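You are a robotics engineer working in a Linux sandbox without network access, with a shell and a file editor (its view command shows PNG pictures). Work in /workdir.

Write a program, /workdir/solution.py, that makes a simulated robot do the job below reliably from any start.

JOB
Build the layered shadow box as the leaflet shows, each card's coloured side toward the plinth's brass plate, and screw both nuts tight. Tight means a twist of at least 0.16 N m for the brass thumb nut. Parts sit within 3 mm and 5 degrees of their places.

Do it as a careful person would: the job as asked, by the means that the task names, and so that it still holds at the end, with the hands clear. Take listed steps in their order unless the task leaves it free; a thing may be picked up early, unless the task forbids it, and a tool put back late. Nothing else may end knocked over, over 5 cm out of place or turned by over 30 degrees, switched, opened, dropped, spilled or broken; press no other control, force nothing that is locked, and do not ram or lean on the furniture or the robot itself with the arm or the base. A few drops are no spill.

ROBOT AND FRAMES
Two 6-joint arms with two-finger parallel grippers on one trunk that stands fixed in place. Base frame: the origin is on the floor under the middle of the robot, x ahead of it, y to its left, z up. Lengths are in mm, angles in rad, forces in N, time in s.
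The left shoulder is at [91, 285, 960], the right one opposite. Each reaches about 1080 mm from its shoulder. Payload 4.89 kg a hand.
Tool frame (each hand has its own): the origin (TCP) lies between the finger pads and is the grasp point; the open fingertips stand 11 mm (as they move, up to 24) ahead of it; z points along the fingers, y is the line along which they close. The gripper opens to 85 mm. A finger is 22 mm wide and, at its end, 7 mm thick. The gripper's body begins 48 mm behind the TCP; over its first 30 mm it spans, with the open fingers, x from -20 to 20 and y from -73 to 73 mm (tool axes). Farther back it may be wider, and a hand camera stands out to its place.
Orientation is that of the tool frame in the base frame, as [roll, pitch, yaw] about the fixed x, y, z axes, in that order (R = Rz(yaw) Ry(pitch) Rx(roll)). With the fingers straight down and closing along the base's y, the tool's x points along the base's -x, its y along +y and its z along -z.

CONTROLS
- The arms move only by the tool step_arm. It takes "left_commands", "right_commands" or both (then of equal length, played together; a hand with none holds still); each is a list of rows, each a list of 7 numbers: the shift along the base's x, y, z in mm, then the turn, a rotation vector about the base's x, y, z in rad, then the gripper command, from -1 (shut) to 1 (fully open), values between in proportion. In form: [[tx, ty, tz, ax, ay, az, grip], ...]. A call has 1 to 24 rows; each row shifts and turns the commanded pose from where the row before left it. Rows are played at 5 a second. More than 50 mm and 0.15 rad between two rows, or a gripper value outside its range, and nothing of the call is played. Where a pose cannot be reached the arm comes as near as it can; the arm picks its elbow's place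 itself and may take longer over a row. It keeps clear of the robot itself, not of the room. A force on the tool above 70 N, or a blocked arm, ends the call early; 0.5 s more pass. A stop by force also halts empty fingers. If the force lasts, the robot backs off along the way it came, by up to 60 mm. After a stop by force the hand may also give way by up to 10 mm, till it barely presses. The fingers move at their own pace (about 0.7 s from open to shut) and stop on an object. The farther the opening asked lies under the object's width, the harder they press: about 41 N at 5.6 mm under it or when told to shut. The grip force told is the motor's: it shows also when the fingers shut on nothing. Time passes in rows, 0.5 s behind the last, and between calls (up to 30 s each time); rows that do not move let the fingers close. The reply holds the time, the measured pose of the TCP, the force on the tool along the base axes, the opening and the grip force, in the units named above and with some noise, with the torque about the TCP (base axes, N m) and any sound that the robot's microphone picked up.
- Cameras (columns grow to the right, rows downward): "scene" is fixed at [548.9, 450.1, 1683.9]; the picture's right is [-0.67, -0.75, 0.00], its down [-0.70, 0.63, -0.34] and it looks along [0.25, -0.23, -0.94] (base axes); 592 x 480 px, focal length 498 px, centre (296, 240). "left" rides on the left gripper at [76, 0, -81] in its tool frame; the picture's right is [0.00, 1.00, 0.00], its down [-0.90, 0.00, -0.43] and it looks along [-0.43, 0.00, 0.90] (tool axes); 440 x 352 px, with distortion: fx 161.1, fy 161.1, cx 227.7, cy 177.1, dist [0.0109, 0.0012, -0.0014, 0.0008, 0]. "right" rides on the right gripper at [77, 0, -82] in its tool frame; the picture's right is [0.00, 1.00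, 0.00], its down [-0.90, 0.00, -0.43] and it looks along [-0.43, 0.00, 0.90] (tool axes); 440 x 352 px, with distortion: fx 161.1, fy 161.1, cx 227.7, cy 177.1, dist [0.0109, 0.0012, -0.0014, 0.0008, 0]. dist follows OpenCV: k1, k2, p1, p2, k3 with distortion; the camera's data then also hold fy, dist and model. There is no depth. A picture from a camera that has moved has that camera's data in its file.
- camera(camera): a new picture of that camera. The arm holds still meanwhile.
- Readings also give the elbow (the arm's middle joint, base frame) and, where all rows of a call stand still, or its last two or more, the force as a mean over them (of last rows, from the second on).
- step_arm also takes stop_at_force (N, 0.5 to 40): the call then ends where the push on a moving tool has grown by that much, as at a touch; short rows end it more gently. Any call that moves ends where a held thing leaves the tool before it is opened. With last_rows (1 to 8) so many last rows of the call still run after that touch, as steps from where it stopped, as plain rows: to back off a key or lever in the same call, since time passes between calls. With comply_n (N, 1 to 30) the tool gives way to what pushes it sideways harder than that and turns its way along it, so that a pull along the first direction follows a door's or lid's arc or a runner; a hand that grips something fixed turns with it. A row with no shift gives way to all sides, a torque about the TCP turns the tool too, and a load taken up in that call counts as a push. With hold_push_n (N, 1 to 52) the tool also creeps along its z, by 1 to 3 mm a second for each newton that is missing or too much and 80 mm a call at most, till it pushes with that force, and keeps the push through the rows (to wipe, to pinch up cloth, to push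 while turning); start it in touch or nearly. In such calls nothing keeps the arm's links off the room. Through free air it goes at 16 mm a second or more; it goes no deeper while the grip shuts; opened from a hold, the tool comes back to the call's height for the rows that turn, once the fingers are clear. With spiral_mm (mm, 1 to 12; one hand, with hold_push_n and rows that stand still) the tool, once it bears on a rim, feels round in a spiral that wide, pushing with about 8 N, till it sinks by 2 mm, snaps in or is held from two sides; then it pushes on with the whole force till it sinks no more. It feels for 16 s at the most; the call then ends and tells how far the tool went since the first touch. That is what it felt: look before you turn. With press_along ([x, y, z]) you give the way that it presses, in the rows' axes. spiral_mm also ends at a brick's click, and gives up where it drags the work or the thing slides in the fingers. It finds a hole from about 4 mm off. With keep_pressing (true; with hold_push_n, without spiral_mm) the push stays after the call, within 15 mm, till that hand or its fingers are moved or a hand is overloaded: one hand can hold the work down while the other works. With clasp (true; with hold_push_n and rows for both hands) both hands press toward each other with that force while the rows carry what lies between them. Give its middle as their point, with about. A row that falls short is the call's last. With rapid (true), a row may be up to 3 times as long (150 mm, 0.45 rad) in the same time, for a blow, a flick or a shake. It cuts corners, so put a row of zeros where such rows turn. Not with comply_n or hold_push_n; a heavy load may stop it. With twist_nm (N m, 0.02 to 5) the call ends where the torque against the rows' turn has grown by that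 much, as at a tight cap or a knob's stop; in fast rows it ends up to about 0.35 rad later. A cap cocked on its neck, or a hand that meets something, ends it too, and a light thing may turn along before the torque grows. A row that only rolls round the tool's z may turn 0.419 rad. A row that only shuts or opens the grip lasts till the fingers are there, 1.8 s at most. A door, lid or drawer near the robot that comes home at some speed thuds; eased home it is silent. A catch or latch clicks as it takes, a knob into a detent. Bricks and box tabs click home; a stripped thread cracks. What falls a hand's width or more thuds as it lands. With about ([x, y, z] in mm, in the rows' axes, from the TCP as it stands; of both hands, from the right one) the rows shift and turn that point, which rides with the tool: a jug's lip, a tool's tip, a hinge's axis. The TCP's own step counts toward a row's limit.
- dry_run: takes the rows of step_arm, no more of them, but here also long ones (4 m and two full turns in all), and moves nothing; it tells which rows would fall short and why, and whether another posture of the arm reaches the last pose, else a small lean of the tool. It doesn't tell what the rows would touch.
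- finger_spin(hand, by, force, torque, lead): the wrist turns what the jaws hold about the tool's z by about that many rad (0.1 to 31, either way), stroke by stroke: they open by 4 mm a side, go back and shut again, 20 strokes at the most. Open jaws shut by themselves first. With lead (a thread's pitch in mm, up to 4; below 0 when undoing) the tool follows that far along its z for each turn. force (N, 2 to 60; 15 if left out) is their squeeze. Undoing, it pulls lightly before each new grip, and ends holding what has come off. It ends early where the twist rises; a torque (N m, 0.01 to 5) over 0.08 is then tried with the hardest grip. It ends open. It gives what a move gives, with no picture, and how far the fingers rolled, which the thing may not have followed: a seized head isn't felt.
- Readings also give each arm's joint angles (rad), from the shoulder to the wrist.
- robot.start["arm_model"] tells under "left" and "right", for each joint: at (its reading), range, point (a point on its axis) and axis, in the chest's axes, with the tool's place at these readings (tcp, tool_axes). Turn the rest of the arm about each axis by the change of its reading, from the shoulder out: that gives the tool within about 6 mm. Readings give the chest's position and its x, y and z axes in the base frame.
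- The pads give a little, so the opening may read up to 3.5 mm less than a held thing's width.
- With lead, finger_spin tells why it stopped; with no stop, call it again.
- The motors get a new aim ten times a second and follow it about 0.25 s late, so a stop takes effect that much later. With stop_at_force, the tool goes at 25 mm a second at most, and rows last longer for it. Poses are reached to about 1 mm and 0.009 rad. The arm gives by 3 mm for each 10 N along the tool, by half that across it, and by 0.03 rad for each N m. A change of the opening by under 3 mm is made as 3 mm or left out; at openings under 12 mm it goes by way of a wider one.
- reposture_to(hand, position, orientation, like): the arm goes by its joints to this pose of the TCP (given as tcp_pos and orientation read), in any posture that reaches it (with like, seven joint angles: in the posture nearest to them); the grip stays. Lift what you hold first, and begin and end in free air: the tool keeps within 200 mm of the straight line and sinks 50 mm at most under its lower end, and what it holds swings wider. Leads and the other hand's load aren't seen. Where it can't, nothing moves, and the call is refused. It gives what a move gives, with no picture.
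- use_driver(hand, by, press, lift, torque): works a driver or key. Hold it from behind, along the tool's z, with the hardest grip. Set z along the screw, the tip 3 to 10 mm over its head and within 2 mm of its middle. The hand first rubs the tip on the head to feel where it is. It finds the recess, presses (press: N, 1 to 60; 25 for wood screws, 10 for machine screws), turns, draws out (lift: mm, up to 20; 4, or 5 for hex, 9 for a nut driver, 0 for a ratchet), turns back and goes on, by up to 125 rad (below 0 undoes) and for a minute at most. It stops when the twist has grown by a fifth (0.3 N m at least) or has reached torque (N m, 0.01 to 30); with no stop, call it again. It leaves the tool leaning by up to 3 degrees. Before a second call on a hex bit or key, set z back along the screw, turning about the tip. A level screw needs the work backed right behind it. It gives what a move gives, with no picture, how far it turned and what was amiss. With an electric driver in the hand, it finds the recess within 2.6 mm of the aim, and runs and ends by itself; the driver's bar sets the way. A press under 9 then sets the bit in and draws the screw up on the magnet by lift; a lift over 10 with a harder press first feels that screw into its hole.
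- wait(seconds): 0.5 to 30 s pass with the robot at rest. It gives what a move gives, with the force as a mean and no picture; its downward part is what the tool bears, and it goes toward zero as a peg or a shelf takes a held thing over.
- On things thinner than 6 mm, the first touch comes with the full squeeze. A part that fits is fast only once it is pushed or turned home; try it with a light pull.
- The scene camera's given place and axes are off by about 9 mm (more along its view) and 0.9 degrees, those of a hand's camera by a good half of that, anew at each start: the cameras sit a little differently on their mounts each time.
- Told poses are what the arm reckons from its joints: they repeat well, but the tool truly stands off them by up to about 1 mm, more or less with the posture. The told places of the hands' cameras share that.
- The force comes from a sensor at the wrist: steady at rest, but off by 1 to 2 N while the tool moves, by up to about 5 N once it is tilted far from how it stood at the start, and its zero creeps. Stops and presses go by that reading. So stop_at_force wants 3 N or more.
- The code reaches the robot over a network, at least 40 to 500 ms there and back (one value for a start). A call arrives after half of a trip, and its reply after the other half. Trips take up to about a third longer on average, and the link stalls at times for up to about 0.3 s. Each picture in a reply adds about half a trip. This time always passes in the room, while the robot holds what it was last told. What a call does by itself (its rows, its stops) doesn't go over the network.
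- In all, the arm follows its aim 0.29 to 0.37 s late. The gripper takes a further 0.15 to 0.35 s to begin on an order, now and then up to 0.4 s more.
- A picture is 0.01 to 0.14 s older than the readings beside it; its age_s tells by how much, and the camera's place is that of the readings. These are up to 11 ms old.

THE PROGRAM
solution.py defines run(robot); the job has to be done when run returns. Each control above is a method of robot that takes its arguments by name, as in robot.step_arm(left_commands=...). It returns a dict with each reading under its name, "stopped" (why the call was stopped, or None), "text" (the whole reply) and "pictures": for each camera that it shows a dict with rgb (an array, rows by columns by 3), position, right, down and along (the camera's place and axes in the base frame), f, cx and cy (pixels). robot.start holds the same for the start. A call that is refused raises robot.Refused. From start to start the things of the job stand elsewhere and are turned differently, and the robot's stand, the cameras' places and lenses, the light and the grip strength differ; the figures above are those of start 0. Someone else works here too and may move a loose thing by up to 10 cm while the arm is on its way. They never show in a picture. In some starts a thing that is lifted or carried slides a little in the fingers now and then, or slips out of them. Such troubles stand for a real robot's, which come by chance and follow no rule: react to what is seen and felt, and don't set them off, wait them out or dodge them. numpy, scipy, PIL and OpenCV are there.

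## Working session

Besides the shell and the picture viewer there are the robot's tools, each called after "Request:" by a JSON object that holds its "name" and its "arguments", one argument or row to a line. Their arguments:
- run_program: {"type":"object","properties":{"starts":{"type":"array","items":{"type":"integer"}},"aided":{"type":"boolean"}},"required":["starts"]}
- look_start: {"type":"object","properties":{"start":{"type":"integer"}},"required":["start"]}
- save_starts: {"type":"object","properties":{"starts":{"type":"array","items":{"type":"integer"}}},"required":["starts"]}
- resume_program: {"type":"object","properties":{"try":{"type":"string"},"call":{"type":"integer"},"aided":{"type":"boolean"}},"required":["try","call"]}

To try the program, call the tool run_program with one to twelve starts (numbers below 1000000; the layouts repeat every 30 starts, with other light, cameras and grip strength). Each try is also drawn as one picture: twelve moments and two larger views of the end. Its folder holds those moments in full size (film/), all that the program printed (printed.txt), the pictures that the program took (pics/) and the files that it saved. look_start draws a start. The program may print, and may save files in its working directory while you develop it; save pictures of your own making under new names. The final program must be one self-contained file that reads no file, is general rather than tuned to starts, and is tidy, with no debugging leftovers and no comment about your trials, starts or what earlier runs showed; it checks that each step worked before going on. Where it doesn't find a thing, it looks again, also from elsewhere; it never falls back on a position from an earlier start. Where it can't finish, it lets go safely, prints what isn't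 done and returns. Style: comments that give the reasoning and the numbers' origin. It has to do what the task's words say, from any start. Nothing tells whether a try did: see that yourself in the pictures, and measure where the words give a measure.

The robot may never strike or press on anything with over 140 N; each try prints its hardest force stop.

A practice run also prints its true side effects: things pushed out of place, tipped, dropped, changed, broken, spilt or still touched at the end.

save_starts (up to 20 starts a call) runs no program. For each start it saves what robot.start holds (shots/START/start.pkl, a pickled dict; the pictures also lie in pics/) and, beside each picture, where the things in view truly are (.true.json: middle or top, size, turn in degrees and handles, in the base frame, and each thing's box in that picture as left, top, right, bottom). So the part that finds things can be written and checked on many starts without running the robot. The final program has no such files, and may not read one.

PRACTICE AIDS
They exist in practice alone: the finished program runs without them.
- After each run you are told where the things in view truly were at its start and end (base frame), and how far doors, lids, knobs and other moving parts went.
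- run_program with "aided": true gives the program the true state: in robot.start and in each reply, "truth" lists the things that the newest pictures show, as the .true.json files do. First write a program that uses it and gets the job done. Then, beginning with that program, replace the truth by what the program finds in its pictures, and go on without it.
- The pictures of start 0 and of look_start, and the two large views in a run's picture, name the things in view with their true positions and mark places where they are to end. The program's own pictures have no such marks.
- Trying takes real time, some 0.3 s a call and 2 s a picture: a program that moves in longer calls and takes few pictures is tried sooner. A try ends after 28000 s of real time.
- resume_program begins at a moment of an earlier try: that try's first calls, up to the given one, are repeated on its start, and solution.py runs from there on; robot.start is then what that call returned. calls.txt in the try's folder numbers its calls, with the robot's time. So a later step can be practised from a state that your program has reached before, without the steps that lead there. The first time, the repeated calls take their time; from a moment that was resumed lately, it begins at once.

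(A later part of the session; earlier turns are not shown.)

```bash
cd /workdir && cat src/b_sight.py
```

```text
# ------------------------------------------------------------------------------- looking

# A hand's camera in the tool's frame, and how far it may sit off that (mm and degrees).
CAMERA = shift(76, 0, -81) @ frame(np.zeros(3), (-0.431, 0, 0.902), Y)
MOUNT_SLACK = np.array([5, 5, 10, 0.6, 0.6, 0.6])

# What belongs to the board, in the board's frame: the cards' holders and the walls' pins.
HOLDERS = [(-70, 182), (0, 182), (70, 182), (140, 182), (5, -182), (72, -182), (140, -182)]
PINS = [(-68, -182), (-134, -182)]

# Eye, target and the picture's upward direction for a first round over the board, in its
# frame. They look in from three sides, which is what tells how the camera sits.
ROUND = [((-220, 110, 270), (20, 170, 40), -X), ((-20, 60, 300), (30, 200, 0), Y),
         ((-200, 0, 230), (60, 0, 10), -X), ((-20, -40, 300), (0, -190, 0), -Y),
         ((-220, -120, 270), (0, -170, 40), -X)]

STANDING = np.array([1, 1, 0, 0, 0, 0.6])       # the ways a thing can move, in mm and degrees
LOOSE = np.array([1, 1, 1, 0.8, 0.8, 0.8])
HALF_TURNS = turn(np.vstack([0 * X, X, Y, Z]), 180)

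# The ways a carried part can move between the pads.
IN_HAND = {"wall": (0.4, 1.5, 3, 1, 0.3, 0.3), "card": (1.5, 0.4, 3, 0.3, 1, 0.3),
           "roof": (1.5, 0.4, 3, 0.3, 1, 0.3), "nut": (1, 1, 0.5, 1, 1, 0)}

BORNE_OUT = 0.33        # share of an outline that pictures must bear out; chance gives up to 0.2
BRASS_BORNE_OUT = 0.6   # the same for a nut's patch of brass, where a good match gives 0.9


def aim(eye, target, up, above=15):
    """The tool pose that shows the target so many degrees over the picture's middle, where
    the fingers do not cover it."""
    ahead = unit(np.asarray(target, float) - eye)
    return frame(eye, ahead, np.cross(ahead, up)) @ turn(X, -above) @ inv(CAMERA)


def distinct(poses, middle):
    """The first of the poses for each place, to 15 mm, and each rough direction."""
    keys = np.c_[(poses @ shift(middle))[:, :3, 3] / 15, 1.5 * abs(poses[:, :3, 1])]
    return poses[np.sort(np.unique(np.rint(keys), axis=0, return_index=True)[1])]


class Sight:
    """Finds the things in the hands' pictures and keeps the world's poses up to date."""

    def __init__(self, world):
        self.world = world
        self.cameras = {"left": Camera(), "right": Camera()}
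        self.dice = np.random.default_rng(0)
        self.fresh = None           # the thing that was last found from close by

    # -- taking pictures

    def look(self, hand="left"):
        world = self.world
        picture = world.robot.camera(camera=hand)["pictures"][hand]
        arms = Boxes.join([world.left.boxes(), world.right.boxes()])
        return View(picture, self.cameras[hand], Boxes(arms.frames[0], arms.half))

    def look_from(self, pose):
        arm = self.world.left
        arm.travel(pose, None if arm.load else 0.0)
        return self.look()

    def look_at(self, points, blinds, nearest, earlier, front=None):
        """A picture from a free place that has most of these points in sight, is close to
        them, and is on another side than the earlier pictures. Points on a face have a front."""
        arm, target = self.world.left, points.mean(0)
        around, steep, far = np.array(list(itertools.product(
            range(0, 360, 30), (15, 35, 55), nearest * np.array([1, 1.3, 1.65, 2.1])))).T
        ways = (turn(Z, around) @ turn(Y, steep))[:, :3, 2]
        eyes = target + far[:, None] * ways
        shown = np.array([(blinds.hit(eye, points - eye) > 0.98).mean() for eye in eyes])
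        before = np.array([0 * Z] + [unit(view.pose[:3, 3] - target) for view in earlier])
        merit = shown ** 2 * (0.2 + norm(ways[:, None] - before, axis=2).min(1).clip(0, 0.7)) / far
        if front is not None:
            merit *= (ways @ front).clip(0, 0.7) ** 3
        ups = turn(Z, np.arange(5, 360, 45))[:, :3, 0]
        poses = np.array([aim(eye, target, up, 22) for eye in eyes for up in ups])
        effort = norm(poses[:, :3, :3] - arm.pose[:3, :3], axis=(1, 2))
        merit = np.repeat(merit, len(ups)) * (1 - 0.07 * effort) * (arm.spare(poses) > 3)
        best = np.argsort(-merit)[:min(300, np.count_nonzero(merit))]
        free = arm.boxes(poses[best], 20.0).gap(self.world.obstacles(arm, arm.load)) > 15
        for pose in poses[best[free]][:8]:
            with contextlib.suppress(NoWay):
                return [self.look_from(pose)]
        return []

    def look_closely(self, thing):
        """Two pictures of the thing from different sides."""
        points, views = carry(thing.pose, OUTLINES[thing.name].point[::3]), []
        for _ in range(2):
            views += self.look_at(points + Z, self.blinds(thing), 140 if thing.kind == "nut" else 210, views)
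        return views

    # -- matching one thing

    def blinds(self, *without):
        """The boxes of all things but these and what is built on them."""
        gone = [part for thing in without for part in self.world.family(thing)]
        return Boxes.join([thing.boxes for thing in self.world.things if thing not in gone])

    def overlap(self, thing, poses):
        """How deep the thing would sink into others in these poses; a pin may be in a wall's hole."""
        return -SOLIDS[thing.kind].at(poses).gap(self.blinds(thing, *self.world.all("pin")), 0.0)

    def support(self, things, views):
        """The share of these things' outlines in sight that the pictures bear out."""
        total, count = np.sum([evidence(
            views, OUTLINES[thing.name], thing.pose[None],
            Boxes.join([other.boxes for other in self.world.things if other is not thing]))
            for thing in things], axis=0)[:, 0]
        return total / max(count, 12)

    def rater(self, thing, views, thinning=1, resting=False):
        """A function that rates poses of the thing. One that is resting has to touch something,
        must not sink into anything, and is more likely upright than not."""
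        outline, blinds = OUTLINES[thing.name][::thinning], self.blinds(thing)

        def rate(poses, reach):
            merit = merit_of(views, outline, poses, blinds, reach)
            if resting:
                points = outline.point @ poses[:, :3, :3].transpose(0, 2, 1) + poses[:, None, :3, 3]
                gap = blinds.distance(points.reshape(-1, 3)).reshape(len(poses), -1).min(1)
                loss = 0.5 * np.clip((abs(gap) - 0.7 * reach) / (2 * reach), 0, 1)
                merit -= abs(merit) * (loss + 0.04 * (1 - poses[:, 2, 2]))
            return merit

        return rate

    def refine(self, thing, views, slack, poses=None, resting=False):
        """Match the thing to the pictures near its pose, or near the best of these poses."""
        poses = thing.pose[None] if poses is None else poses
        rate = self.rater(thing, views, 1, resting)
        best = climb(rate, poses, slack, thing.middle, self.dice)[0]
        if thing.kind == "plinth":      # its outline does not tell front from back
            best = max(best @ HALF_TURNS[::3], key=lambda pose: pose[:, 0] @ thing.pose[:, 0])
        self.world.put(thing, best)
        family = self.world.family(thing)
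        fit(views, family, {tuple(family): slack}, self.world.things, (2, 1.5, 1.5))

    def rough_poses(self, thing, views, upright):
        """Some quite different poses that put the thing where the views agree on its colour.

        Each 5 mm cell over the table gets the share of views that show the colour there. A
        pose is good if cells just inside its edges have a high share and those outside a low one.
        """
        if thing.kind == "nut":
            return self.brass_spots(thing, views)
        outline, blinds, dice = OUTLINES[thing.name], self.blinds(thing), self.dice
        shape = np.array([124, 128, 36])
        corner = self.world.one("table").place + (-210, -290, 0)
        cells = corner + 5.0 * np.indices(shape).reshape(3, -1).T
        votes, seen_by = np.zeros((2, len(cells)))
        for view in views:
            seen = carry(inv(view.pose), cells)
            shown = view.shows(seen, blinds)
            votes[shown] += likeness(view.colours(view.project(seen[shown])), outline.paint[0, 0], 0.8)
            seen_by += shown
        share = votes / (seen_by + 0.7)
        spans = outline.span.reshape(-1, 3)
        odds = norm(spans, axis=1).clip(0, 10)
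        some = dice.choice(len(spans), 70, p=odds / odds.sum())
        probes = np.vstack([outline.point[some // 2] + way * unit(spans[some]) for way in (4, -7)])

        def rate(poses, _):
            points = probes @ poses[:, :3, :3].transpose(0, 2, 1) + (poses[:, None, :3, 3] - corner)
            index = np.clip(np.rint(points / 5).astype(int), 0, shape - 1)
            values = share.reshape(shape)[index[..., 0], index[..., 1], index[..., 2]]
            return values[:, :70].sum(1) - 0.6 * values[:, 70:].sum(1)

        count = 40000
        poses = turn(Z, dice.uniform(0, 360, count))
        if not upright:
            lean = np.where(dice.random(count) < 0.5, 90 * dice.integers(0, 4, count),
                            dice.uniform(0, 360, count))
            poses = poses @ turn(X, lean) @ turn(np.eye(3)[dice.integers(0, 3, count)],
                                                 90 * dice.integers(0, 4, count))
        # What lies loose has something under it, which rules out most of the cells.
        odds = share ** 4 * (abs(blinds.distance(cells)) < 130) + 1e-9
        anchors = np.einsum("nij,nj->ni", poses[:, :3, :3], dice.choice(probes[:70], count))
        poses[:, :3, 3] = dice.choice(cells, count, p=odds / odds.sum()) - anchors
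        if upright:
            poses[:, 2, 3] = self.world.one("board").place[2]
        poses = distinct(poses[np.argsort(-rate(poses, 0))[:3000]], thing.middle)[:200]
        poses = climb(rate, poses, 12 * (STANDING if upright else LOOSE), thing.middle, dice)
        return distinct(poses[self.overlap(thing, poses) < 15], thing.middle)[:16]

    def match(self, thing, views, poses, upright):
        """Match the thing from these rough poses; returns whether the pictures bear it out.

        The best matches are compared with their half turns, which look much alike.
        """
        if not len(poses):
            return False
        if thing.kind == "nut":
            return self.match_nut(thing, views, poses)
        slack = 8 * (STANDING if upright else LOOSE)
        rate = self.rater(thing, views, 1 + len(OUTLINES[thing.name].point) // 100, not upright)
        best = climb(rate, poses, slack, thing.middle, self.dice)[:2, None]
        turns = shift(thing.middle) @ (HALF_TURNS[::3] if upright else HALF_TURNS) @ shift(-thing.middle)
        self.refine(thing, views, slack / 3, (best @ turns).reshape(-1, 4, 4), not upright)
        if not upright:
            self.set_level(thing, views)
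        return (self.support(self.world.family(thing), views) > BORNE_OUT
                and self.overlap(thing, thing.pose[None])[0] < 8)

    def set_level(self, thing, views):
        """A thing that nearly stands on the board or the table does stand on it."""
        board = self.world.one("board")
        on_board = (abs(carry(inv(board.pose), thing.place)[:2]) < SOLIDS["board"].half[0, :2]).all()
        floor = (board if on_board else self.world.one("table")).place[2]
        if tilt_of(thing.pose) < 1.5 and abs(thing.place[2] - floor) < 4:
            middle = carry(thing.pose, thing.middle)
            thing.pose = frame((*middle[:2], floor), Z, thing.pose[:3, 0])
            fit(views, [thing], {(thing,): 3 * STANDING}, self.world.things, (2, 1.5))

    # -- matching a nut

    def yellow(self, nut):
        """The boxes of what could pass for this nut: the leaflet has brass in its drawings."""
        world = self.world
        return Boxes.join([Boxes.of((-37, 37, -64, -61, 2, 18)).at(world.one("plinth").pose)] + [
            Boxes(thing.boxes.frames, thing.boxes.half + 1.5) for thing in world.things
            if thing.name in ("nut", "yellow card", "leaflet") and thing is not nut])

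    def brass_around(self, nut, views, pose):
        return Brass(views, carry(pose, nut.middle), self.blinds(nut), self.yellow(nut))

    def brass_spots(self, nut, views):
        """Upright poses for the nut on what lies behind each brass patch in the pictures."""
        blinds, yellow, spots = self.blinds(nut), self.yellow(nut), [np.zeros((0, 4))]
        for view in views:
            _, _, sizes, middles = cv2.connectedComponentsWithStats(np.uint8(brass_shares(view) > 0.5))
            eye, rays = view.pose[:3, 3], view.rays(middles[1:])
            depth = blinds.hit(eye, rays).clip(0, 1000)
            area = sizes[1:, cv2.CC_STAT_AREA] * (depth / view.focal) ** 2      # all of it has 300 to 600
            good = (area > 60) & (area < 1500) & (depth < 700) & (rays[:, 2] < -0.2)
            good &= np.minimum(yellow.hit(eye, rays) - 5, view.blinds.hit(eye, rays)) > depth
            heads = eye + (depth + NUT_HEAD / rays[:, 2])[:, None] * rays
            spots.append(np.c_[heads - NUT_HEAD * Z, abs(area - 550)][good])
        spots = np.vstack(spots)
        return distinct(shift(spots[np.argsort(spots[:, 3]), :3]), nut.middle)

    def match_nut(self, nut, views, poses):
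        """Rest the nut upright at each of these places, and at the best one in all stances."""
        def rest(near, stances, slack):
            brass = self.brass_around(nut, views, near)
            ground = Ground(brass.place, self.blinds(nut))

            def rate(poses, _=None):
                merit = brass.rate(ground.rest(poses))
                return merit - abs(merit) * (0.1 * ground.wobble(poses) + 0.03 * (1 - poses[:, 2, 2]))

            poses = shift(brass.place) @ stances @ shift(-nut.middle)
            best = ground.rest(climb(rate, poses, slack, nut.middle, self.dice, 100)[:1])
            return rate(best)[0], brass.support(best[0]), best[0]

        upright = np.eye(4)[None]
        near = max((rest(pose, upright, 5 * STANDING) for pose in poses[:12]), key=first)[2]
        # On level ground it can also lean on its collar, lie on its side or lie on its head.
        stances = turn(Z, np.arange(0, 850, 45)[:17]) @ turn(Y, np.repeat((40, 90, 180), (8, 8, 1)))
        standing, askew = rest(near, upright, 2 * STANDING), rest(near, stances, np.array([3, 3, 3, 15, 15, 0]))
        self.dbg = standing[:2], askew[:2], tilt_of(askew[2])
        # A little tilt always fits a little better, as it makes up for small errors.
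        _, support, nut.pose = askew if tilt_of(askew[2]) > 12 and askew[0] > 1.02 * standing[0] else standing
        return support > BRASS_BORNE_OUT

    # -- searching

    def hunt(self, thing, views, upright, *guesses):
        """Search these pictures for the thing, and then more of them, each of the place nearest
        to its last one that has not been seen from two sides yet."""
        world = self.world
        grid = np.array(list(itertools.product(range(-190, 400, 20), range(-270, 340, 20), [18])))
        spots = carry(world.one("table").pose, grid)
        spots = spots[self.blinds(thing).distance(spots) > 8]
        last, views = thing.pose, list(views)
        for _ in range(10):
            poses = np.array([*guesses, *self.rough_poses(thing, views, upright)] if len(views) > 1 else [])
            if (self.match(thing, views, poses, upright)
                    and self.match(thing, self.look_closely(thing), thing.pose[None], upright)):
                return
            world.put(thing, last)
            blinds = self.blinds(thing)
            looks = sum((view.shows(carry(inv(view.pose), spots), blinds) for view in views), 0 * spots[:, 0])
            open_spots = spots[looks < 2]
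            if not len(open_spots):
                views, open_spots = [], spots
            apart = norm(open_spots[:, None] - open_spots, axis=2) < 100
            focus = np.argmax(np.sqrt(apart.sum(1)) / (100 + norm(open_spots - thing.place, axis=1)))
            views += self.look_at(open_spots[apart[focus]], blinds, 220, views[-2:])
            spots = spots[norm(spots - open_spots[focus], axis=1) > 30]
        raise GiveUp(f"the {thing.name} is nowhere to be seen")

    # -- the first look round

    def find_board(self, view):
        """The board lies on a table about 740 high, somewhere before the left arm. What stands
        on it is not known yet and hides much of its edge, so the table's edge is matched too."""
        world = self.world
        world.things = []
        outline = OUTLINES["board"] + OUTLINES["table"]
        outline.point[len(OUTLINES["board"].point):, 2] -= BOARD_THICKNESS
        nothing = self.blinds()

        def rate(poses, reach):
            return evidence([view], outline, poses, nothing, reach)[0]

        x, y, yaw = self.dice.uniform((650, 50, -20), (950, 500, 20), (4000, 3)).T
        poses = shift(x, y, 740 + BOARD_THICKNESS) @ turn(Z, yaw)
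        poses = poses[np.argsort(-rate(poses, 8.0))[:20]]
        board = climb(rate, poses, np.array([20, 20, 0, 0, 0, 3]), 0 * Z, self.dice)[0]
        holders = [board @ shift(x, y, 0) @ turn(Z, 90) for x, y in HOLDERS]
        world.things = [
            Thing("board", "board", board), Thing("table", "table", board @ shift(-BOARD_THICKNESS * Z)),
            Thing("leaflet", "leaflet", board @ shift(188.5, 0, -BOARD_THICKNESS) @ turn(Y, -60)),
            *(Thing("holder", "holder", pose) for pose in holders),
            *(Thing("pin", "pin", board @ shift(x, y, 0)) for x, y in PINS),
            *(Thing(name, "card", pose) for name, pose in zip(LAYERS, holders))]
        return self.support([world.one("board")], [view]) > 0.25

    def balance(self, views):
        """Take the camera's colour cast and brightness from the lit parts of the board."""
        board = self.world.one("board")
        blinds = self.blinds(board)
        colours = [view.beside(view.edges(OUTLINES["board"], board.pose[None], blinds), 6)[0] for view in views]
        views[0].camera.white = views[0].camera.white * np.percentile(np.vstack(colours), 65, axis=0)

    def adjust(self, views, things, reaches):
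        """Fit the camera's seat and these things to the pictures, all together."""
        world = self.world
        loose = {(views[0].camera,): MOUNT_SLACK,
                 (world.one("board"), *world.all("holder"), *world.all("pin"), *world.all("card")): 8 * STANDING,
                 (world.one("table"), world.one("leaflet")): 8 * STANDING}
        for thing in things:
            if thing.kind in ("plinth", "roof", "wall", "card"):
                loose[thing,] = (4, 0, 0, 0, 0, 0) if thing.kind == "card" else 4 * STANDING
        fit(views, things, loose, world.things, reaches)

    def calibrate(self):
        """Find the board and how the left camera sits; returns the pictures taken for it."""
        world, camera = self.world, self.cameras["left"]
        for y in (300, 180, 380):
            views = [self.look_from(aim(np.array([570.0, y, 1160]), (800, y, 750), -X))]
            if not self.find_board(views[0]):
                continue
            board = world.one("board").pose
            views += [self.look_from(aim(carry(board, eye), carry(board, target), up))
                      for eye, target, up in ROUND]
            # A fit that took wrong edges for the board's is begun anew from another guess.
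            for _ in range(6):
                self.balance(views[:1])
                self.adjust(views, world.things[:3], (12, 10, 8, 6, 4, 3))
                self.balance(views)
                if self.support(world.things[:1], views) > 0.6:
                    return views
                camera.pose = nudge(MOUNT_SLACK * self.dice.normal(size=6))
                self.find_board(views[0])
        raise GiveUp("the board is not in sight")

    def sort_cards(self, views):
        """Tell which card stands in which holder, and which way it faces."""
        cards = self.world.all("card")
        poses = np.array([[card.pose @ half @ shift(along * X) for half in HALF_TURNS[::3]
                           for along in range(-12, 13, 4)] for card in cards])
        merit = np.array([[merit_of(views, OUTLINES[name], row, blinds) for name in LAYERS]
                          for row, blinds in zip(poses, map(self.blinds, cards))])
        for slot, layer in zip(*linear_sum_assignment(-merit.max(2))):
            cards[layer].pose = poses[slot, merit[slot, layer].argmax()]

    def face_plinth(self, views):
        """Turn the plinth's frame so that its -y face is the one with the brass plate."""
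        plinth = self.world.one("plinth")
        plate = np.array([(x, -63, z) for x in range(-28, 29, 4) for z in (8, 12)])
        blinds, views = self.blinds(plinth), list(views)
        for attempt in range(5):
            votes = 0.0
            for view, (sign, half) in itertools.product(views, zip((1, -1), HALF_TURNS[::3])):
                seen = carry(inv(view.pose) @ plinth.pose @ half, plate)
                squarely = unit(carry(inv(plinth.pose @ half), view.pose[:3, 3]) - plate[0])[1] < -0.4
                colours = view.colours(view.project(seen[view.shows(seen, blinds) & squarely]))
                # Blue over green is about 0.5 in brass and 0.85 in walnut.
                votes += sign * np.clip((0.72 - colours[:, 2] / colours[:, 1]) / 0.1, -1, 1).sum()
            if abs(votes) > 15:
                plinth.pose = plinth.pose @ HALF_TURNS[0 if votes > 0 else 3]
                return
            side = plinth.pose @ HALF_TURNS[3 * (attempt % 2)]
            views += self.look_at(carry(side, plate - 2 * Y), self.blinds(), 200, views[-2:], -side[:3, 1])
        raise GiveUp("the plinth's brass plate is not in sight")

    def survey(self):
        """Find everything. Each thing found tells what hides what, so the large ones go first."""
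        world = self.world
        views = self.calibrate()
        self.sort_cards(views)
        known, middle, options = world.things, world.one("board").pose, []
        # The plinth and the roof can pass for each other, so either is tried first.
        for kinds in itertools.permutations(("plinth", "roof")):
            world.things = list(known)
            for thing in (Thing(kind, kind, middle) for kind in kinds):
                if self.match(thing, views, self.rough_poses(thing, views, True), True):
                    world.things.append(thing)
            options.append((sum(self.support([thing], views) for thing in world.things[len(known):]),
                            world.things))
        world.things = max(options, key=first)[1]
        for kind in [kind for kind in ("plinth", "roof") if not world.all(kind)] + ["wall", "wall"]:
            thing = Thing(kind, kind, middle)
            if not self.match(thing, views, self.rough_poses(thing, views, True), True):
                self.hunt(thing, views, True)
            world.things.append(thing)
        self.adjust(views, world.things, (3, 2, 1.5, 1.5))
        self.face_plinth(views)
        for _ in range(2):
            nut = Thing("nut", "nut", middle)
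            self.hunt(nut, views, False)
            world.things.append(nut)

    # -- keeping track

    def watch(self):
        """Put the right camera where it sees the cards from the front, and find how it sits."""
        world, camera = self.world, self.cameras["right"]
        plinth = world.one("plinth")
        world.right.travel(aim(plinth.place + (-320, -110, 190), plinth.place + (0, 0, 130), Z, 20))
        views, white, fits = [self.look("right")], camera.white, []
        things = [thing for thing in world.things if thing.kind != "nut"]
        for guess in range(5):
            camera.pose, camera.white = nudge(min(guess, 1) * MOUNT_SLACK * self.dice.normal(size=6)), white
            self.balance(views)
            fit(views, things, {(camera,): MOUNT_SLACK}, world.things, (8, 6, 4, 3, 2, 1.5))
            self.balance(views)
            fits.append((self.support(things, views), camera.pose, camera.white))
        _, camera.pose, camera.white = max(fits, key=first)

    def views_of(self, part):
        """The left camera has a card edge-on, so the right one has to look at it too."""
        return [self.look(hand) for hand in (("left", "right") if part.kind == "card" else ("left",))]

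    def refit(self, part, views, slack, heights=(0,), reaches=(3, 2, 1.5, 1.5)):
        """Fit the part from each of these heights over its pose, and keep the best fit if the
        pictures bear it out; returns whether they do. A built part is fitted with the plinth."""
        world, starts = self.world, shift(0, 0, np.array(heights)) @ part.pose
        if part.kind == "nut":
            brass = self.brass_around(part, views, starts[len(starts) // 2])
            best = climb(brass.rate, starts, np.array(slack), part.middle, self.dice)[0]
            found = brass.support(best) > BRASS_BORNE_OUT
            part.pose = best if found else part.pose
            return found
        things, loose = world.family(part), {tuple(world.family(part)): slack}
        if part in world.built:
            things = world.family(world.one("plinth"))
            loose[tuple(things)] = 2 * STANDING

        def restore(poses):
            for thing, pose in zip(things, poses):
                thing.pose = pose

        begun, fits = [thing.pose for thing in things], []
        for start in starts:
            restore(begun)
            part.pose = start
            fit(views, things, loose, world.things, reaches)
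            # The cards' tops look alike, so a match farther off has to be clearly better.
            support, moved = self.support(world.family(part), views), norm(part.place - starts[0, :3, 3])
            fits.append((support - 0.003 * moved, support, [thing.pose for thing in things]))
        _, support, poses = max(fits, key=first)
        restore(poses if support > BORNE_OUT else begun)
        return support > BORNE_OUT

    def has_rival(self, thing, views):
        """Whether a pose farther off fits clearly better. A thing that has been pushed along
        its own edges still matches in part."""
        rate = self.rater(thing, views, 1 + len(OUTLINES[thing.name].point) // 100)
        starts = thing.pose @ nudge(self.dice.uniform(-50, 50, (600, 6)) * (1, 1, 0, 0, 0, 0.2)
                                    * (self.dice.random((600, 6)) < 0.6))
        rival = climb(rate, starts[np.argsort(-rate(starts, 4.0))[:8]], 4 * STANDING, thing.middle, self.dice)[0]
        theirs, ours = rate(np.array([rival, thing.pose]), 2.0)
        return norm(rival[:3, 3] - thing.place) > 5 and theirs > 1.25 * max(ours, 0) + 3

    def still_there(self, thing, views):
        """Follow a small shift of the thing; returns whether it is about where it was."""
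        # A card's foot stays in its holder, but it may lean by 4 degrees.
        slack = (1, 0.5, 0, 1.5, 0, 0.3) if thing.kind == "card" else 2.5 * STANDING
        return (self.refit(thing, views, slack, reaches=(5, 3, 2, 1.5, 1.5))
                and not (thing.kind in ("plinth", "roof") and self.has_rival(thing, views)))

    def confirm(self, thing):
        """Look once more before the fingers go down; returns whether they may.

        The view from just over the fingers may be poor. So a thing that has only now been found
        from close by is trusted, and so is a card, seen edge-on: the fingers will feel if it is gone.
        """
        thing = self.world.one("plinth") if thing in self.world.built else thing
        fresh, self.fresh = self.fresh, None
        return self.still_there(thing, [self.look()]) or thing is fresh or thing.kind == "card"

    def find_again(self, thing, *guesses):
        """Look closely at each of the poses that the thing may have, and failing that hunt for it."""
        views, self.fresh = [], thing
        for pose in guesses or [thing.pose]:
            self.world.put(thing, pose)
            close = self.look_closely(thing)
            views += close
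            loose_nut = thing.kind == "nut" and thing not in self.world.built
            if self.match_nut(thing, close, pose[None]) if loose_nut else self.still_there(thing, close):
                return
        self.hunt(thing, views, thing.kind == "plinth", *guesses)

    def check_load(self):
        """See where the plinth stands, and how far the load has slid in the fingers."""
        arm, plinth = self.world.left, self.world.one("plinth")
        load, views = arm.load, self.views_of(arm.load)
        if not self.still_there(plinth, views):
            self.find_again(plinth)
        elif self.refit(load, views, IN_HAND[load.kind], range(0, -4 if load.kind == "nut" else -20, -4)):
            arm.hold = inv(arm.pose) @ load.pose

    def height_over_seat(self, part):
        """How high a built part looks to stand over its seat, or infinity if it is not seen there."""
        world, plinth = self.world, self.world.one("plinth")
        if part.kind == "nut":      # its height does not show from straight above
            views = self.look_closely(part)
            if not self.still_there(plinth, views):
                self.find_again(plinth)
                views = self.look_closely(part)
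            found = self.refit(part, views, (0.5, 0.5, 2, 0, 0, 0), range(0, 15, 3))
        else:
            found = self.refit(part, self.views_of(part), (0.5, 0.5, 3, 0.7, 0.7, 0.3), range(0, 25, 5))
        height = part.place[2] - (plinth.pose @ world.built[part])[2, 3]
        world.put(plinth, plinth.pose)
        return height if found else np.inf
```

```bash
cd /workdir && sed -n 1,330p src/c_job.py
```

```text
# ------------------------------------------------------------------------------- the scene


class World:
    """What is known of the things on the table, and the latest readings."""

    def __init__(self, robot):
        self.robot = robot
        self.readings = robot.start
        self.things = []
        self.built = {}             # parts on the plinth -> their poses in the plinth's frame
        self.left, self.right = Arm(self, "left"), Arm(self, "right")

    def all(self, kind):
        return [thing for thing in self.things if thing.kind == kind]

    def one(self, kind):
        return self.all(kind)[0]

    @property
    def room_wall(self):
        return self.one("table").place[1] + ROOM_WALL if self.all("table") else np.inf

    def family(self, thing):
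        """The thing with all that is built on it."""
        return [thing, *self.built] if thing.kind == "plinth" else [thing]

    def put(self, thing, pose):
        """Note a thing's pose; what is built on the plinth goes with the plinth."""
        thing.pose = pose
        if thing.kind == "plinth":
            for part, seat in self.built.items():
                part.pose = pose @ seat

    @contextlib.contextmanager
    def supposing(self, poses):
        """Plan for a while as if these things had these poses."""
        real = {thing: thing.pose for thing in self.things}
        for thing, pose in poses.items():
            self.put(thing, pose)
        try:
            yield
        finally:
            for thing, pose in real.items():
                thing.pose = pose

    def obstacles(self, arm, *without):
        other = (self.right if arm is self.left else self.left).boxes()
        return Boxes.join([Boxes(other.frames[0], other.half + 15)]
                          + [thing.boxes for thing in self.things if thing not in without])


# ------------------------------------------------------------------------------- grasps

OPEN = {"wall": 38.0, "card": 20.0, "roof": 30.0, "nut": 32.0}
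LIFT = {"wall": 40.0, "card": 26.0, "roof": 30.0, "nut": 25.0}     # clears pin or holder


class Grasps:
    """One way, or an array of ways, to take a part.

    tool: the tool's pose in the part's frame as the part lies.
    hold: the part's pose in the tool's frame once the pads have squared it up.
    """

    def __init__(self, part, tool, hold, penalty):
        self.part, self.tool, self.hold, self.penalty = part, tool, hold, penalty

    def __getitem__(self, index):
        return Grasps(self.part, self.tool[index], self.hold[index], self.penalty[index])

    @property
    def pose(self):
        return self.part.pose @ self.tool

    @property
    def out(self):
        """From the grasp to where the fingers are clear of the part."""
        if self.part.kind == "nut":
            return -30 * self.pose[..., :3, 2]
        return (36 if self.part.kind == "card" else 50) * (self.pose @ self.hold)[..., :3, 2]

    @property
    def lift(self):
        up = Z if self.part.kind == "nut" else unit(self.out)
        return LIFT[self.part.kind] * up


def top_grasps(part, deeper=0):
    """Grasps across the top of a wall, card or roof.

    The pads lie flat on both faces, so the tool may lean within the part's plane. That
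    shortens the reach and keeps the forearm off the room's wall. A card also has 4 degrees
    of play in its holder, and tipping it toward the robot adds reach.
    """
    heading, height, depth, most, offsets, tips = {
        "card": (0, CARD_HEIGHT - 6, 15, 50, range(-45, 46, 15), (0, -3.5, 3.5)),
        "wall": (90, WALL_HEIGHT - 10, 19, 30, (0,), (0,)),
        "roof": (0, CREST_TOP - 12, 11, 20, (0,), (0,))}[part.kind]
    side, lean, offset, tip = np.array(list(itertools.product(
        (0, 180), range(-most, most + 1, 10), offsets, tips)), float).T
    tool = (turn(Z, heading + side) @ shift(offset, 0, height) @ turn(Y, lean) @ DOWN
            @ shift(0, 0, depth + deeper - fingertip(GRIP_WIDTH[part.kind])))
    return Grasps(part, turn(X, tip) @ tool, inv(tool),
                  0.12 * abs(lean) + 0.1 * abs(offset) + abs(tip))


def nut_grasps(nut, heading, lean=0.0, tip=0.0, aside=0.0, depth=6.5):
    """Grasps across a nut's head.

    The tool leans from the nut's axis about the closing line, and the closing line is tipped
    out of the head's plane, which the squeeze makes good by tipping the nut. The head's
    middle lies `depth` inside the fingertips and `aside` of the pads' middle.
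    """
    head = shift(0, 0, NUT_HEAD) @ turn(Z, heading)
    tool = turn(Y, lean) @ DOWN @ shift(-aside, 0, depth - fingertip(GRIP_WIDTH["nut"]))
    penalty = 0.05 * abs(lean) + 0.2 * abs(tip) + 0.2 * abs(aside) + 0.5 * abs(depth - 6.5)
    return Grasps(nut, head @ turn(X, tip) @ tool, inv(head @ tool), penalty + 0 * heading)


# ------------------------------------------------------------------------------- the job

# How high over its seat a part first meets a rod or a groove, and where it waits to be looked
# at: high enough for a part that has slid by 10 mm in the fingers.
MOUTH = {"wall": ROD_TOP - PLINTH_TOP, "card": WALL_HEIGHT, "roof": 20.0, "nut": 12.0}
HOVER = {kind: height + (9 if kind == "nut" else 16) for kind, height in MOUTH.items()}


def wall_seat(end):
    return shift(end * WALL_X, 0, PLINTH_TOP) @ turn(Z, 90 + 90 * end)


def card_seat(layer):
    return shift(0, GROOVE_PITCH * (3 - layer), PLINTH_TOP)


def nut_seat(end):
    return shift(end * ROD_X, 0, PLINTH_TOP + WALL_HEIGHT + ROOF_THICKNESS)


ROOF_SEAT = shift(0, 0, PLINTH_TOP + WALL_HEIGHT)
TWIST = 0.22        # N m: the 0.16 asked for, with a reserve for the wrist sensor's error
PARK, REST = shift(480, -250, 1050) @ DOWN, shift(600, 300, 1080) @ DOWN    # right and left hand


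def both(one, other):
    """Joint merit of two stages: a fault in either outweighs any ease."""
    faults = np.minimum(one, 0) + np.minimum(other, 0)
    return np.where(faults < 0, faults, one + other)


class Job:
    def __init__(self, robot):
        self.world = World(robot)
        self.arm, self.helper = self.world.left, self.world.right
        self.sight = Sight(self.world)
        self.seats = {}             # parts -> their poses in the plinth's frame
        self.taken_from = {}        # parts -> where they last rested

    @property
    def plinth(self):
        return self.world.one("plinth")

    # -- choosing

    def rate(self, stages, part):
        """Merit of each of several ways to handle the part, given as arrays of tool poses to
        pass. It is below zero for a way that touches something or is out of reach, and the
        lower the worse, so that a search can climb out."""
        spare = np.min([self.arm.spare(poses) for poses in stages], axis=0)
        gap = np.full(len(spare), -30.0)
        fixed = self.world.obstacles(self.arm, part)
        near = np.flatnonzero(spare > -30)
        for k in range(0, len(near), 200):
            some = near[k:k + 200]
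            gap[some] = np.min([self.arm.boxes(poses[some], OPEN[part.kind]).gap(fixed, 10.0)
                                for poses in stages], axis=0)
        fault = np.minimum(gap - 1.0, 0) + 0.5 * np.minimum(spare, 0)
        ease = 30 + 2 * np.minimum(gap, 3) + 0.5 * gap + 0.35 * np.minimum(spare, 25)
        return np.where(fault < 0, fault, ease)

    def rate_taking(self, grasps):
        poses = grasps.pose
        merit = self.rate([poses, shift(grasps.out) @ poses, shift(grasps.lift) @ poses],
                          grasps.part)
        return np.where(merit > 0, merit - grasps.penalty, merit)

    def choose_top_grasp(self, part, seats):
        """The best (merit, grasp, seat) for moving a wall, card or roof to one of the seats."""
        grasps = top_grasps(part)
        taking = self.rate_taking(grasps)
        options = []
        for seat in seats:
            over = shift(HOVER[part.kind] * Z) @ self.plinth.pose @ seat @ inv(grasps.hold)
            merit = both(taking, self.rate([over], part))
            options.append((merit.max(), grasps[np.argmax(merit)], seat))
        return max(options, key=first)

    def choose_nut_grasp(self, nut, rests):
        """The best (merit, grasp, rest) for moving a nut to one of the resting poses.

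        In a tight place the free grasps are few, so they are found by drawing grasps at
        random, again and again around the best so far.
        """
        low, high = np.array([(0, -170, -15, -6, 2), (360, 170, 15, 6, 7.5)], float)
        dice = np.random.default_rng(0)
        numbers = dice.uniform(low, high, (3000, 5))
        for spread in (0.06, 0.04, 0.025, 0.015, 0.01, 0.0):
            grasps = nut_grasps(nut, *numbers.T)
            taking = self.rate_taking(grasps)
            grasps, numbers, taking = (a[np.argsort(-taking)[:150]] for a in (grasps, numbers, taking))
            setting = np.array([self.rate([shift(up * Z) @ rest @ inv(grasps.hold) for up in (1, 30)], nut)
                                for rest in rests])
            merit = both(taking, setting.max(0))
            best = np.argmax(merit)
            elite = numbers[np.argsort(-merit)[:25]]
            around = np.repeat(elite, 16, axis=0)
            around += spread * (high - low) * dice.normal(size=around.shape) * (1, 1, 3, 3, 3)
            around[:, 0] %= 360
            numbers = np.vstack([elite, np.clip(around, low, high)])
        return merit[best], grasps[best], rests[np.argmax(setting[:, best])]

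    # -- taking and setting down

    def grip(self, grasp):
        """Look again from close by, and grip the part."""
        part, arm = grasp.part, self.arm
        arm.travel(shift(grasp.out) @ grasp.pose, OPEN[part.kind])
        if not self.sight.confirm(part):
            raise Trouble(f"the {part.name} is not where it was")
        arm.settle(shift(grasp.out) @ grasp.pose, fingertip(GRIP_WIDTH[part.kind]) * Z)
        if arm.feel(-grasp.out, 6):
            raise Trouble(f"the fingers met something on their way to the {part.name}")
        arm.grip(0.0)
        if abs(arm.opening - GRIP_WIDTH[part.kind]) > 2:
            raise Trouble(f"the fingers closed to {arm.opening:.1f} mm on the {part.name}")
        self.taken_from[part] = part.pose
        arm.load, arm.hold = part, grasp.hold

    def take(self, grasp):
        self.grip(grasp)
        self.arm.follow([shift(grasp.lift) @ self.arm.pose], step=10.0)

    def hover(self, seat):
        """Bring the load over its seat, and correct by what the cameras show of both."""
        arm = self.arm

        def goal():
            return shift(HOVER[arm.load.kind] * Z) @ self.plinth.pose @ seat @ inv(arm.hold)

        for _ in range(4):
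            arm.travel(goal())
            self.sight.check_load()
            way, spin = between(arm.pose, goal())
            if norm(way) < 3 and norm(spin) < 1.5:
                arm.settle(goal(), arm.hold[:3, 3])
                return
        raise Trouble(f"the {arm.load.name} does not come to rest over its place")

    def above_seat(self, seat):
        return self.arm.load.place[2] - (self.plinth.pose @ seat)[2, 3]

    def lower(self, seat, height, force, speed=25.0):
        """Lower the load to this height over its seat; returns whether it got there."""
        self.arm.feel((height - self.above_seat(seat)) * Z, force, speed)
        return self.above_seat(seat) < height + 1.5

    def feel_for_rod(self, spiral):
        """Press lightly and circle until the load's hole finds the rod."""
        self.arm.play(self.arm.rows() * 3, hold_push_n=6, spiral_mm=spiral,
                      press_along=[0, 0, -1])

    def back_off(self, distance=35.0):
        """Draw the hand away: straight up, or by the way that leaves more room."""
        arm, pose = self.arm, self.arm.pose
        behind, home = -pose[:3, 2], unit((Posture(1, pose[None]).shoulder - pose[:3, 3]) * (1, 1, 0))
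        ways = distance * unit(np.array([Z] if arm.load else [Z, Z + behind, behind, Z + 0.4 * home]))
        fixed = self.world.obstacles(arm, arm.load)
        merit = []
        for way in ways:
            poses = sweep(pose, shift(way) @ pose, 5.0)[1:]
            room = np.minimum(arm.boxes(poses).gap(fixed, 3.0), arm.spare(poses) + 3)
            merit.append(room.mean() - 0.1 * len(merit))
        arm.follow([shift(ways[np.argmax(merit)]) @ pose], step=15.0)

    def let_go(self, seat, opening):
        """Let the load drop the last bit, and see or else feel that it has gone home."""
        part = self.arm.load
        self.arm.release(opening)
        self.world.built[part] = seat
        part.pose = self.plinth.pose @ seat
        self.back_off()
        # Close to the camera, things look up to 2 mm higher than they are.
        if self.sight.height_over_seat(part) < 3:
            return
        height = self.press_home(part)
        if abs(height) > 2.5:
            del self.world.built[part]
            part.pose = shift(max(height, 0) * Z) @ part.pose
            raise Trouble(f"the {part.name} does not sit in its place")

    def press_home(self, part):
        """Push the part down with the shut fingertips; returns how high they felt it stand.
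        A wall is pushed beside its rod. No part is let go more than 20 mm over its seat."""
        arm, grasps = self.arm, top_grasps(part)
        top = carry(part.pose, {"wall": (-3, 22, WALL_HEIGHT), "card": (0, 0, CARD_HEIGHT),
                                "roof": (0, 0, CREST_TOP)}[part.kind])
        poses = np.array([frame(top, pose[:3, 2], pose[:3, 0]) for pose in grasps.pose])
        corners = shift(11 * np.sign(poses[:, 2, 0].round(1)), 0, -fingertip(0))    # the lower one touches
        poses = poses @ corners
        best = np.argmax(self.rate([shift(up * Z) @ poses for up in (8, 28)], part) - 3 * grasps.penalty)
        arm.travel(shift(28 * Z) @ poses[best], 0.0)
        arm.feel(-34 * Z, 7, speed=8.0)
        height = (arm.pose @ inv(corners[best]))[2, 3] - top[2]
        self.back_off()
        return height

    def attempt(self, step, part):
        """Do a step with a part until it works; after a mishap get clear and find the part again."""
        for _ in range(6):
            try:
                return step(part)
            except Trouble as trouble:
                print(f"Trying again, because {trouble}.")
                self.recover(part, isinstance(trouble, Slipped))
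        raise GiveUp(f"six attempts with the {part.name} have failed")

    def recover(self, part, slipped):
```

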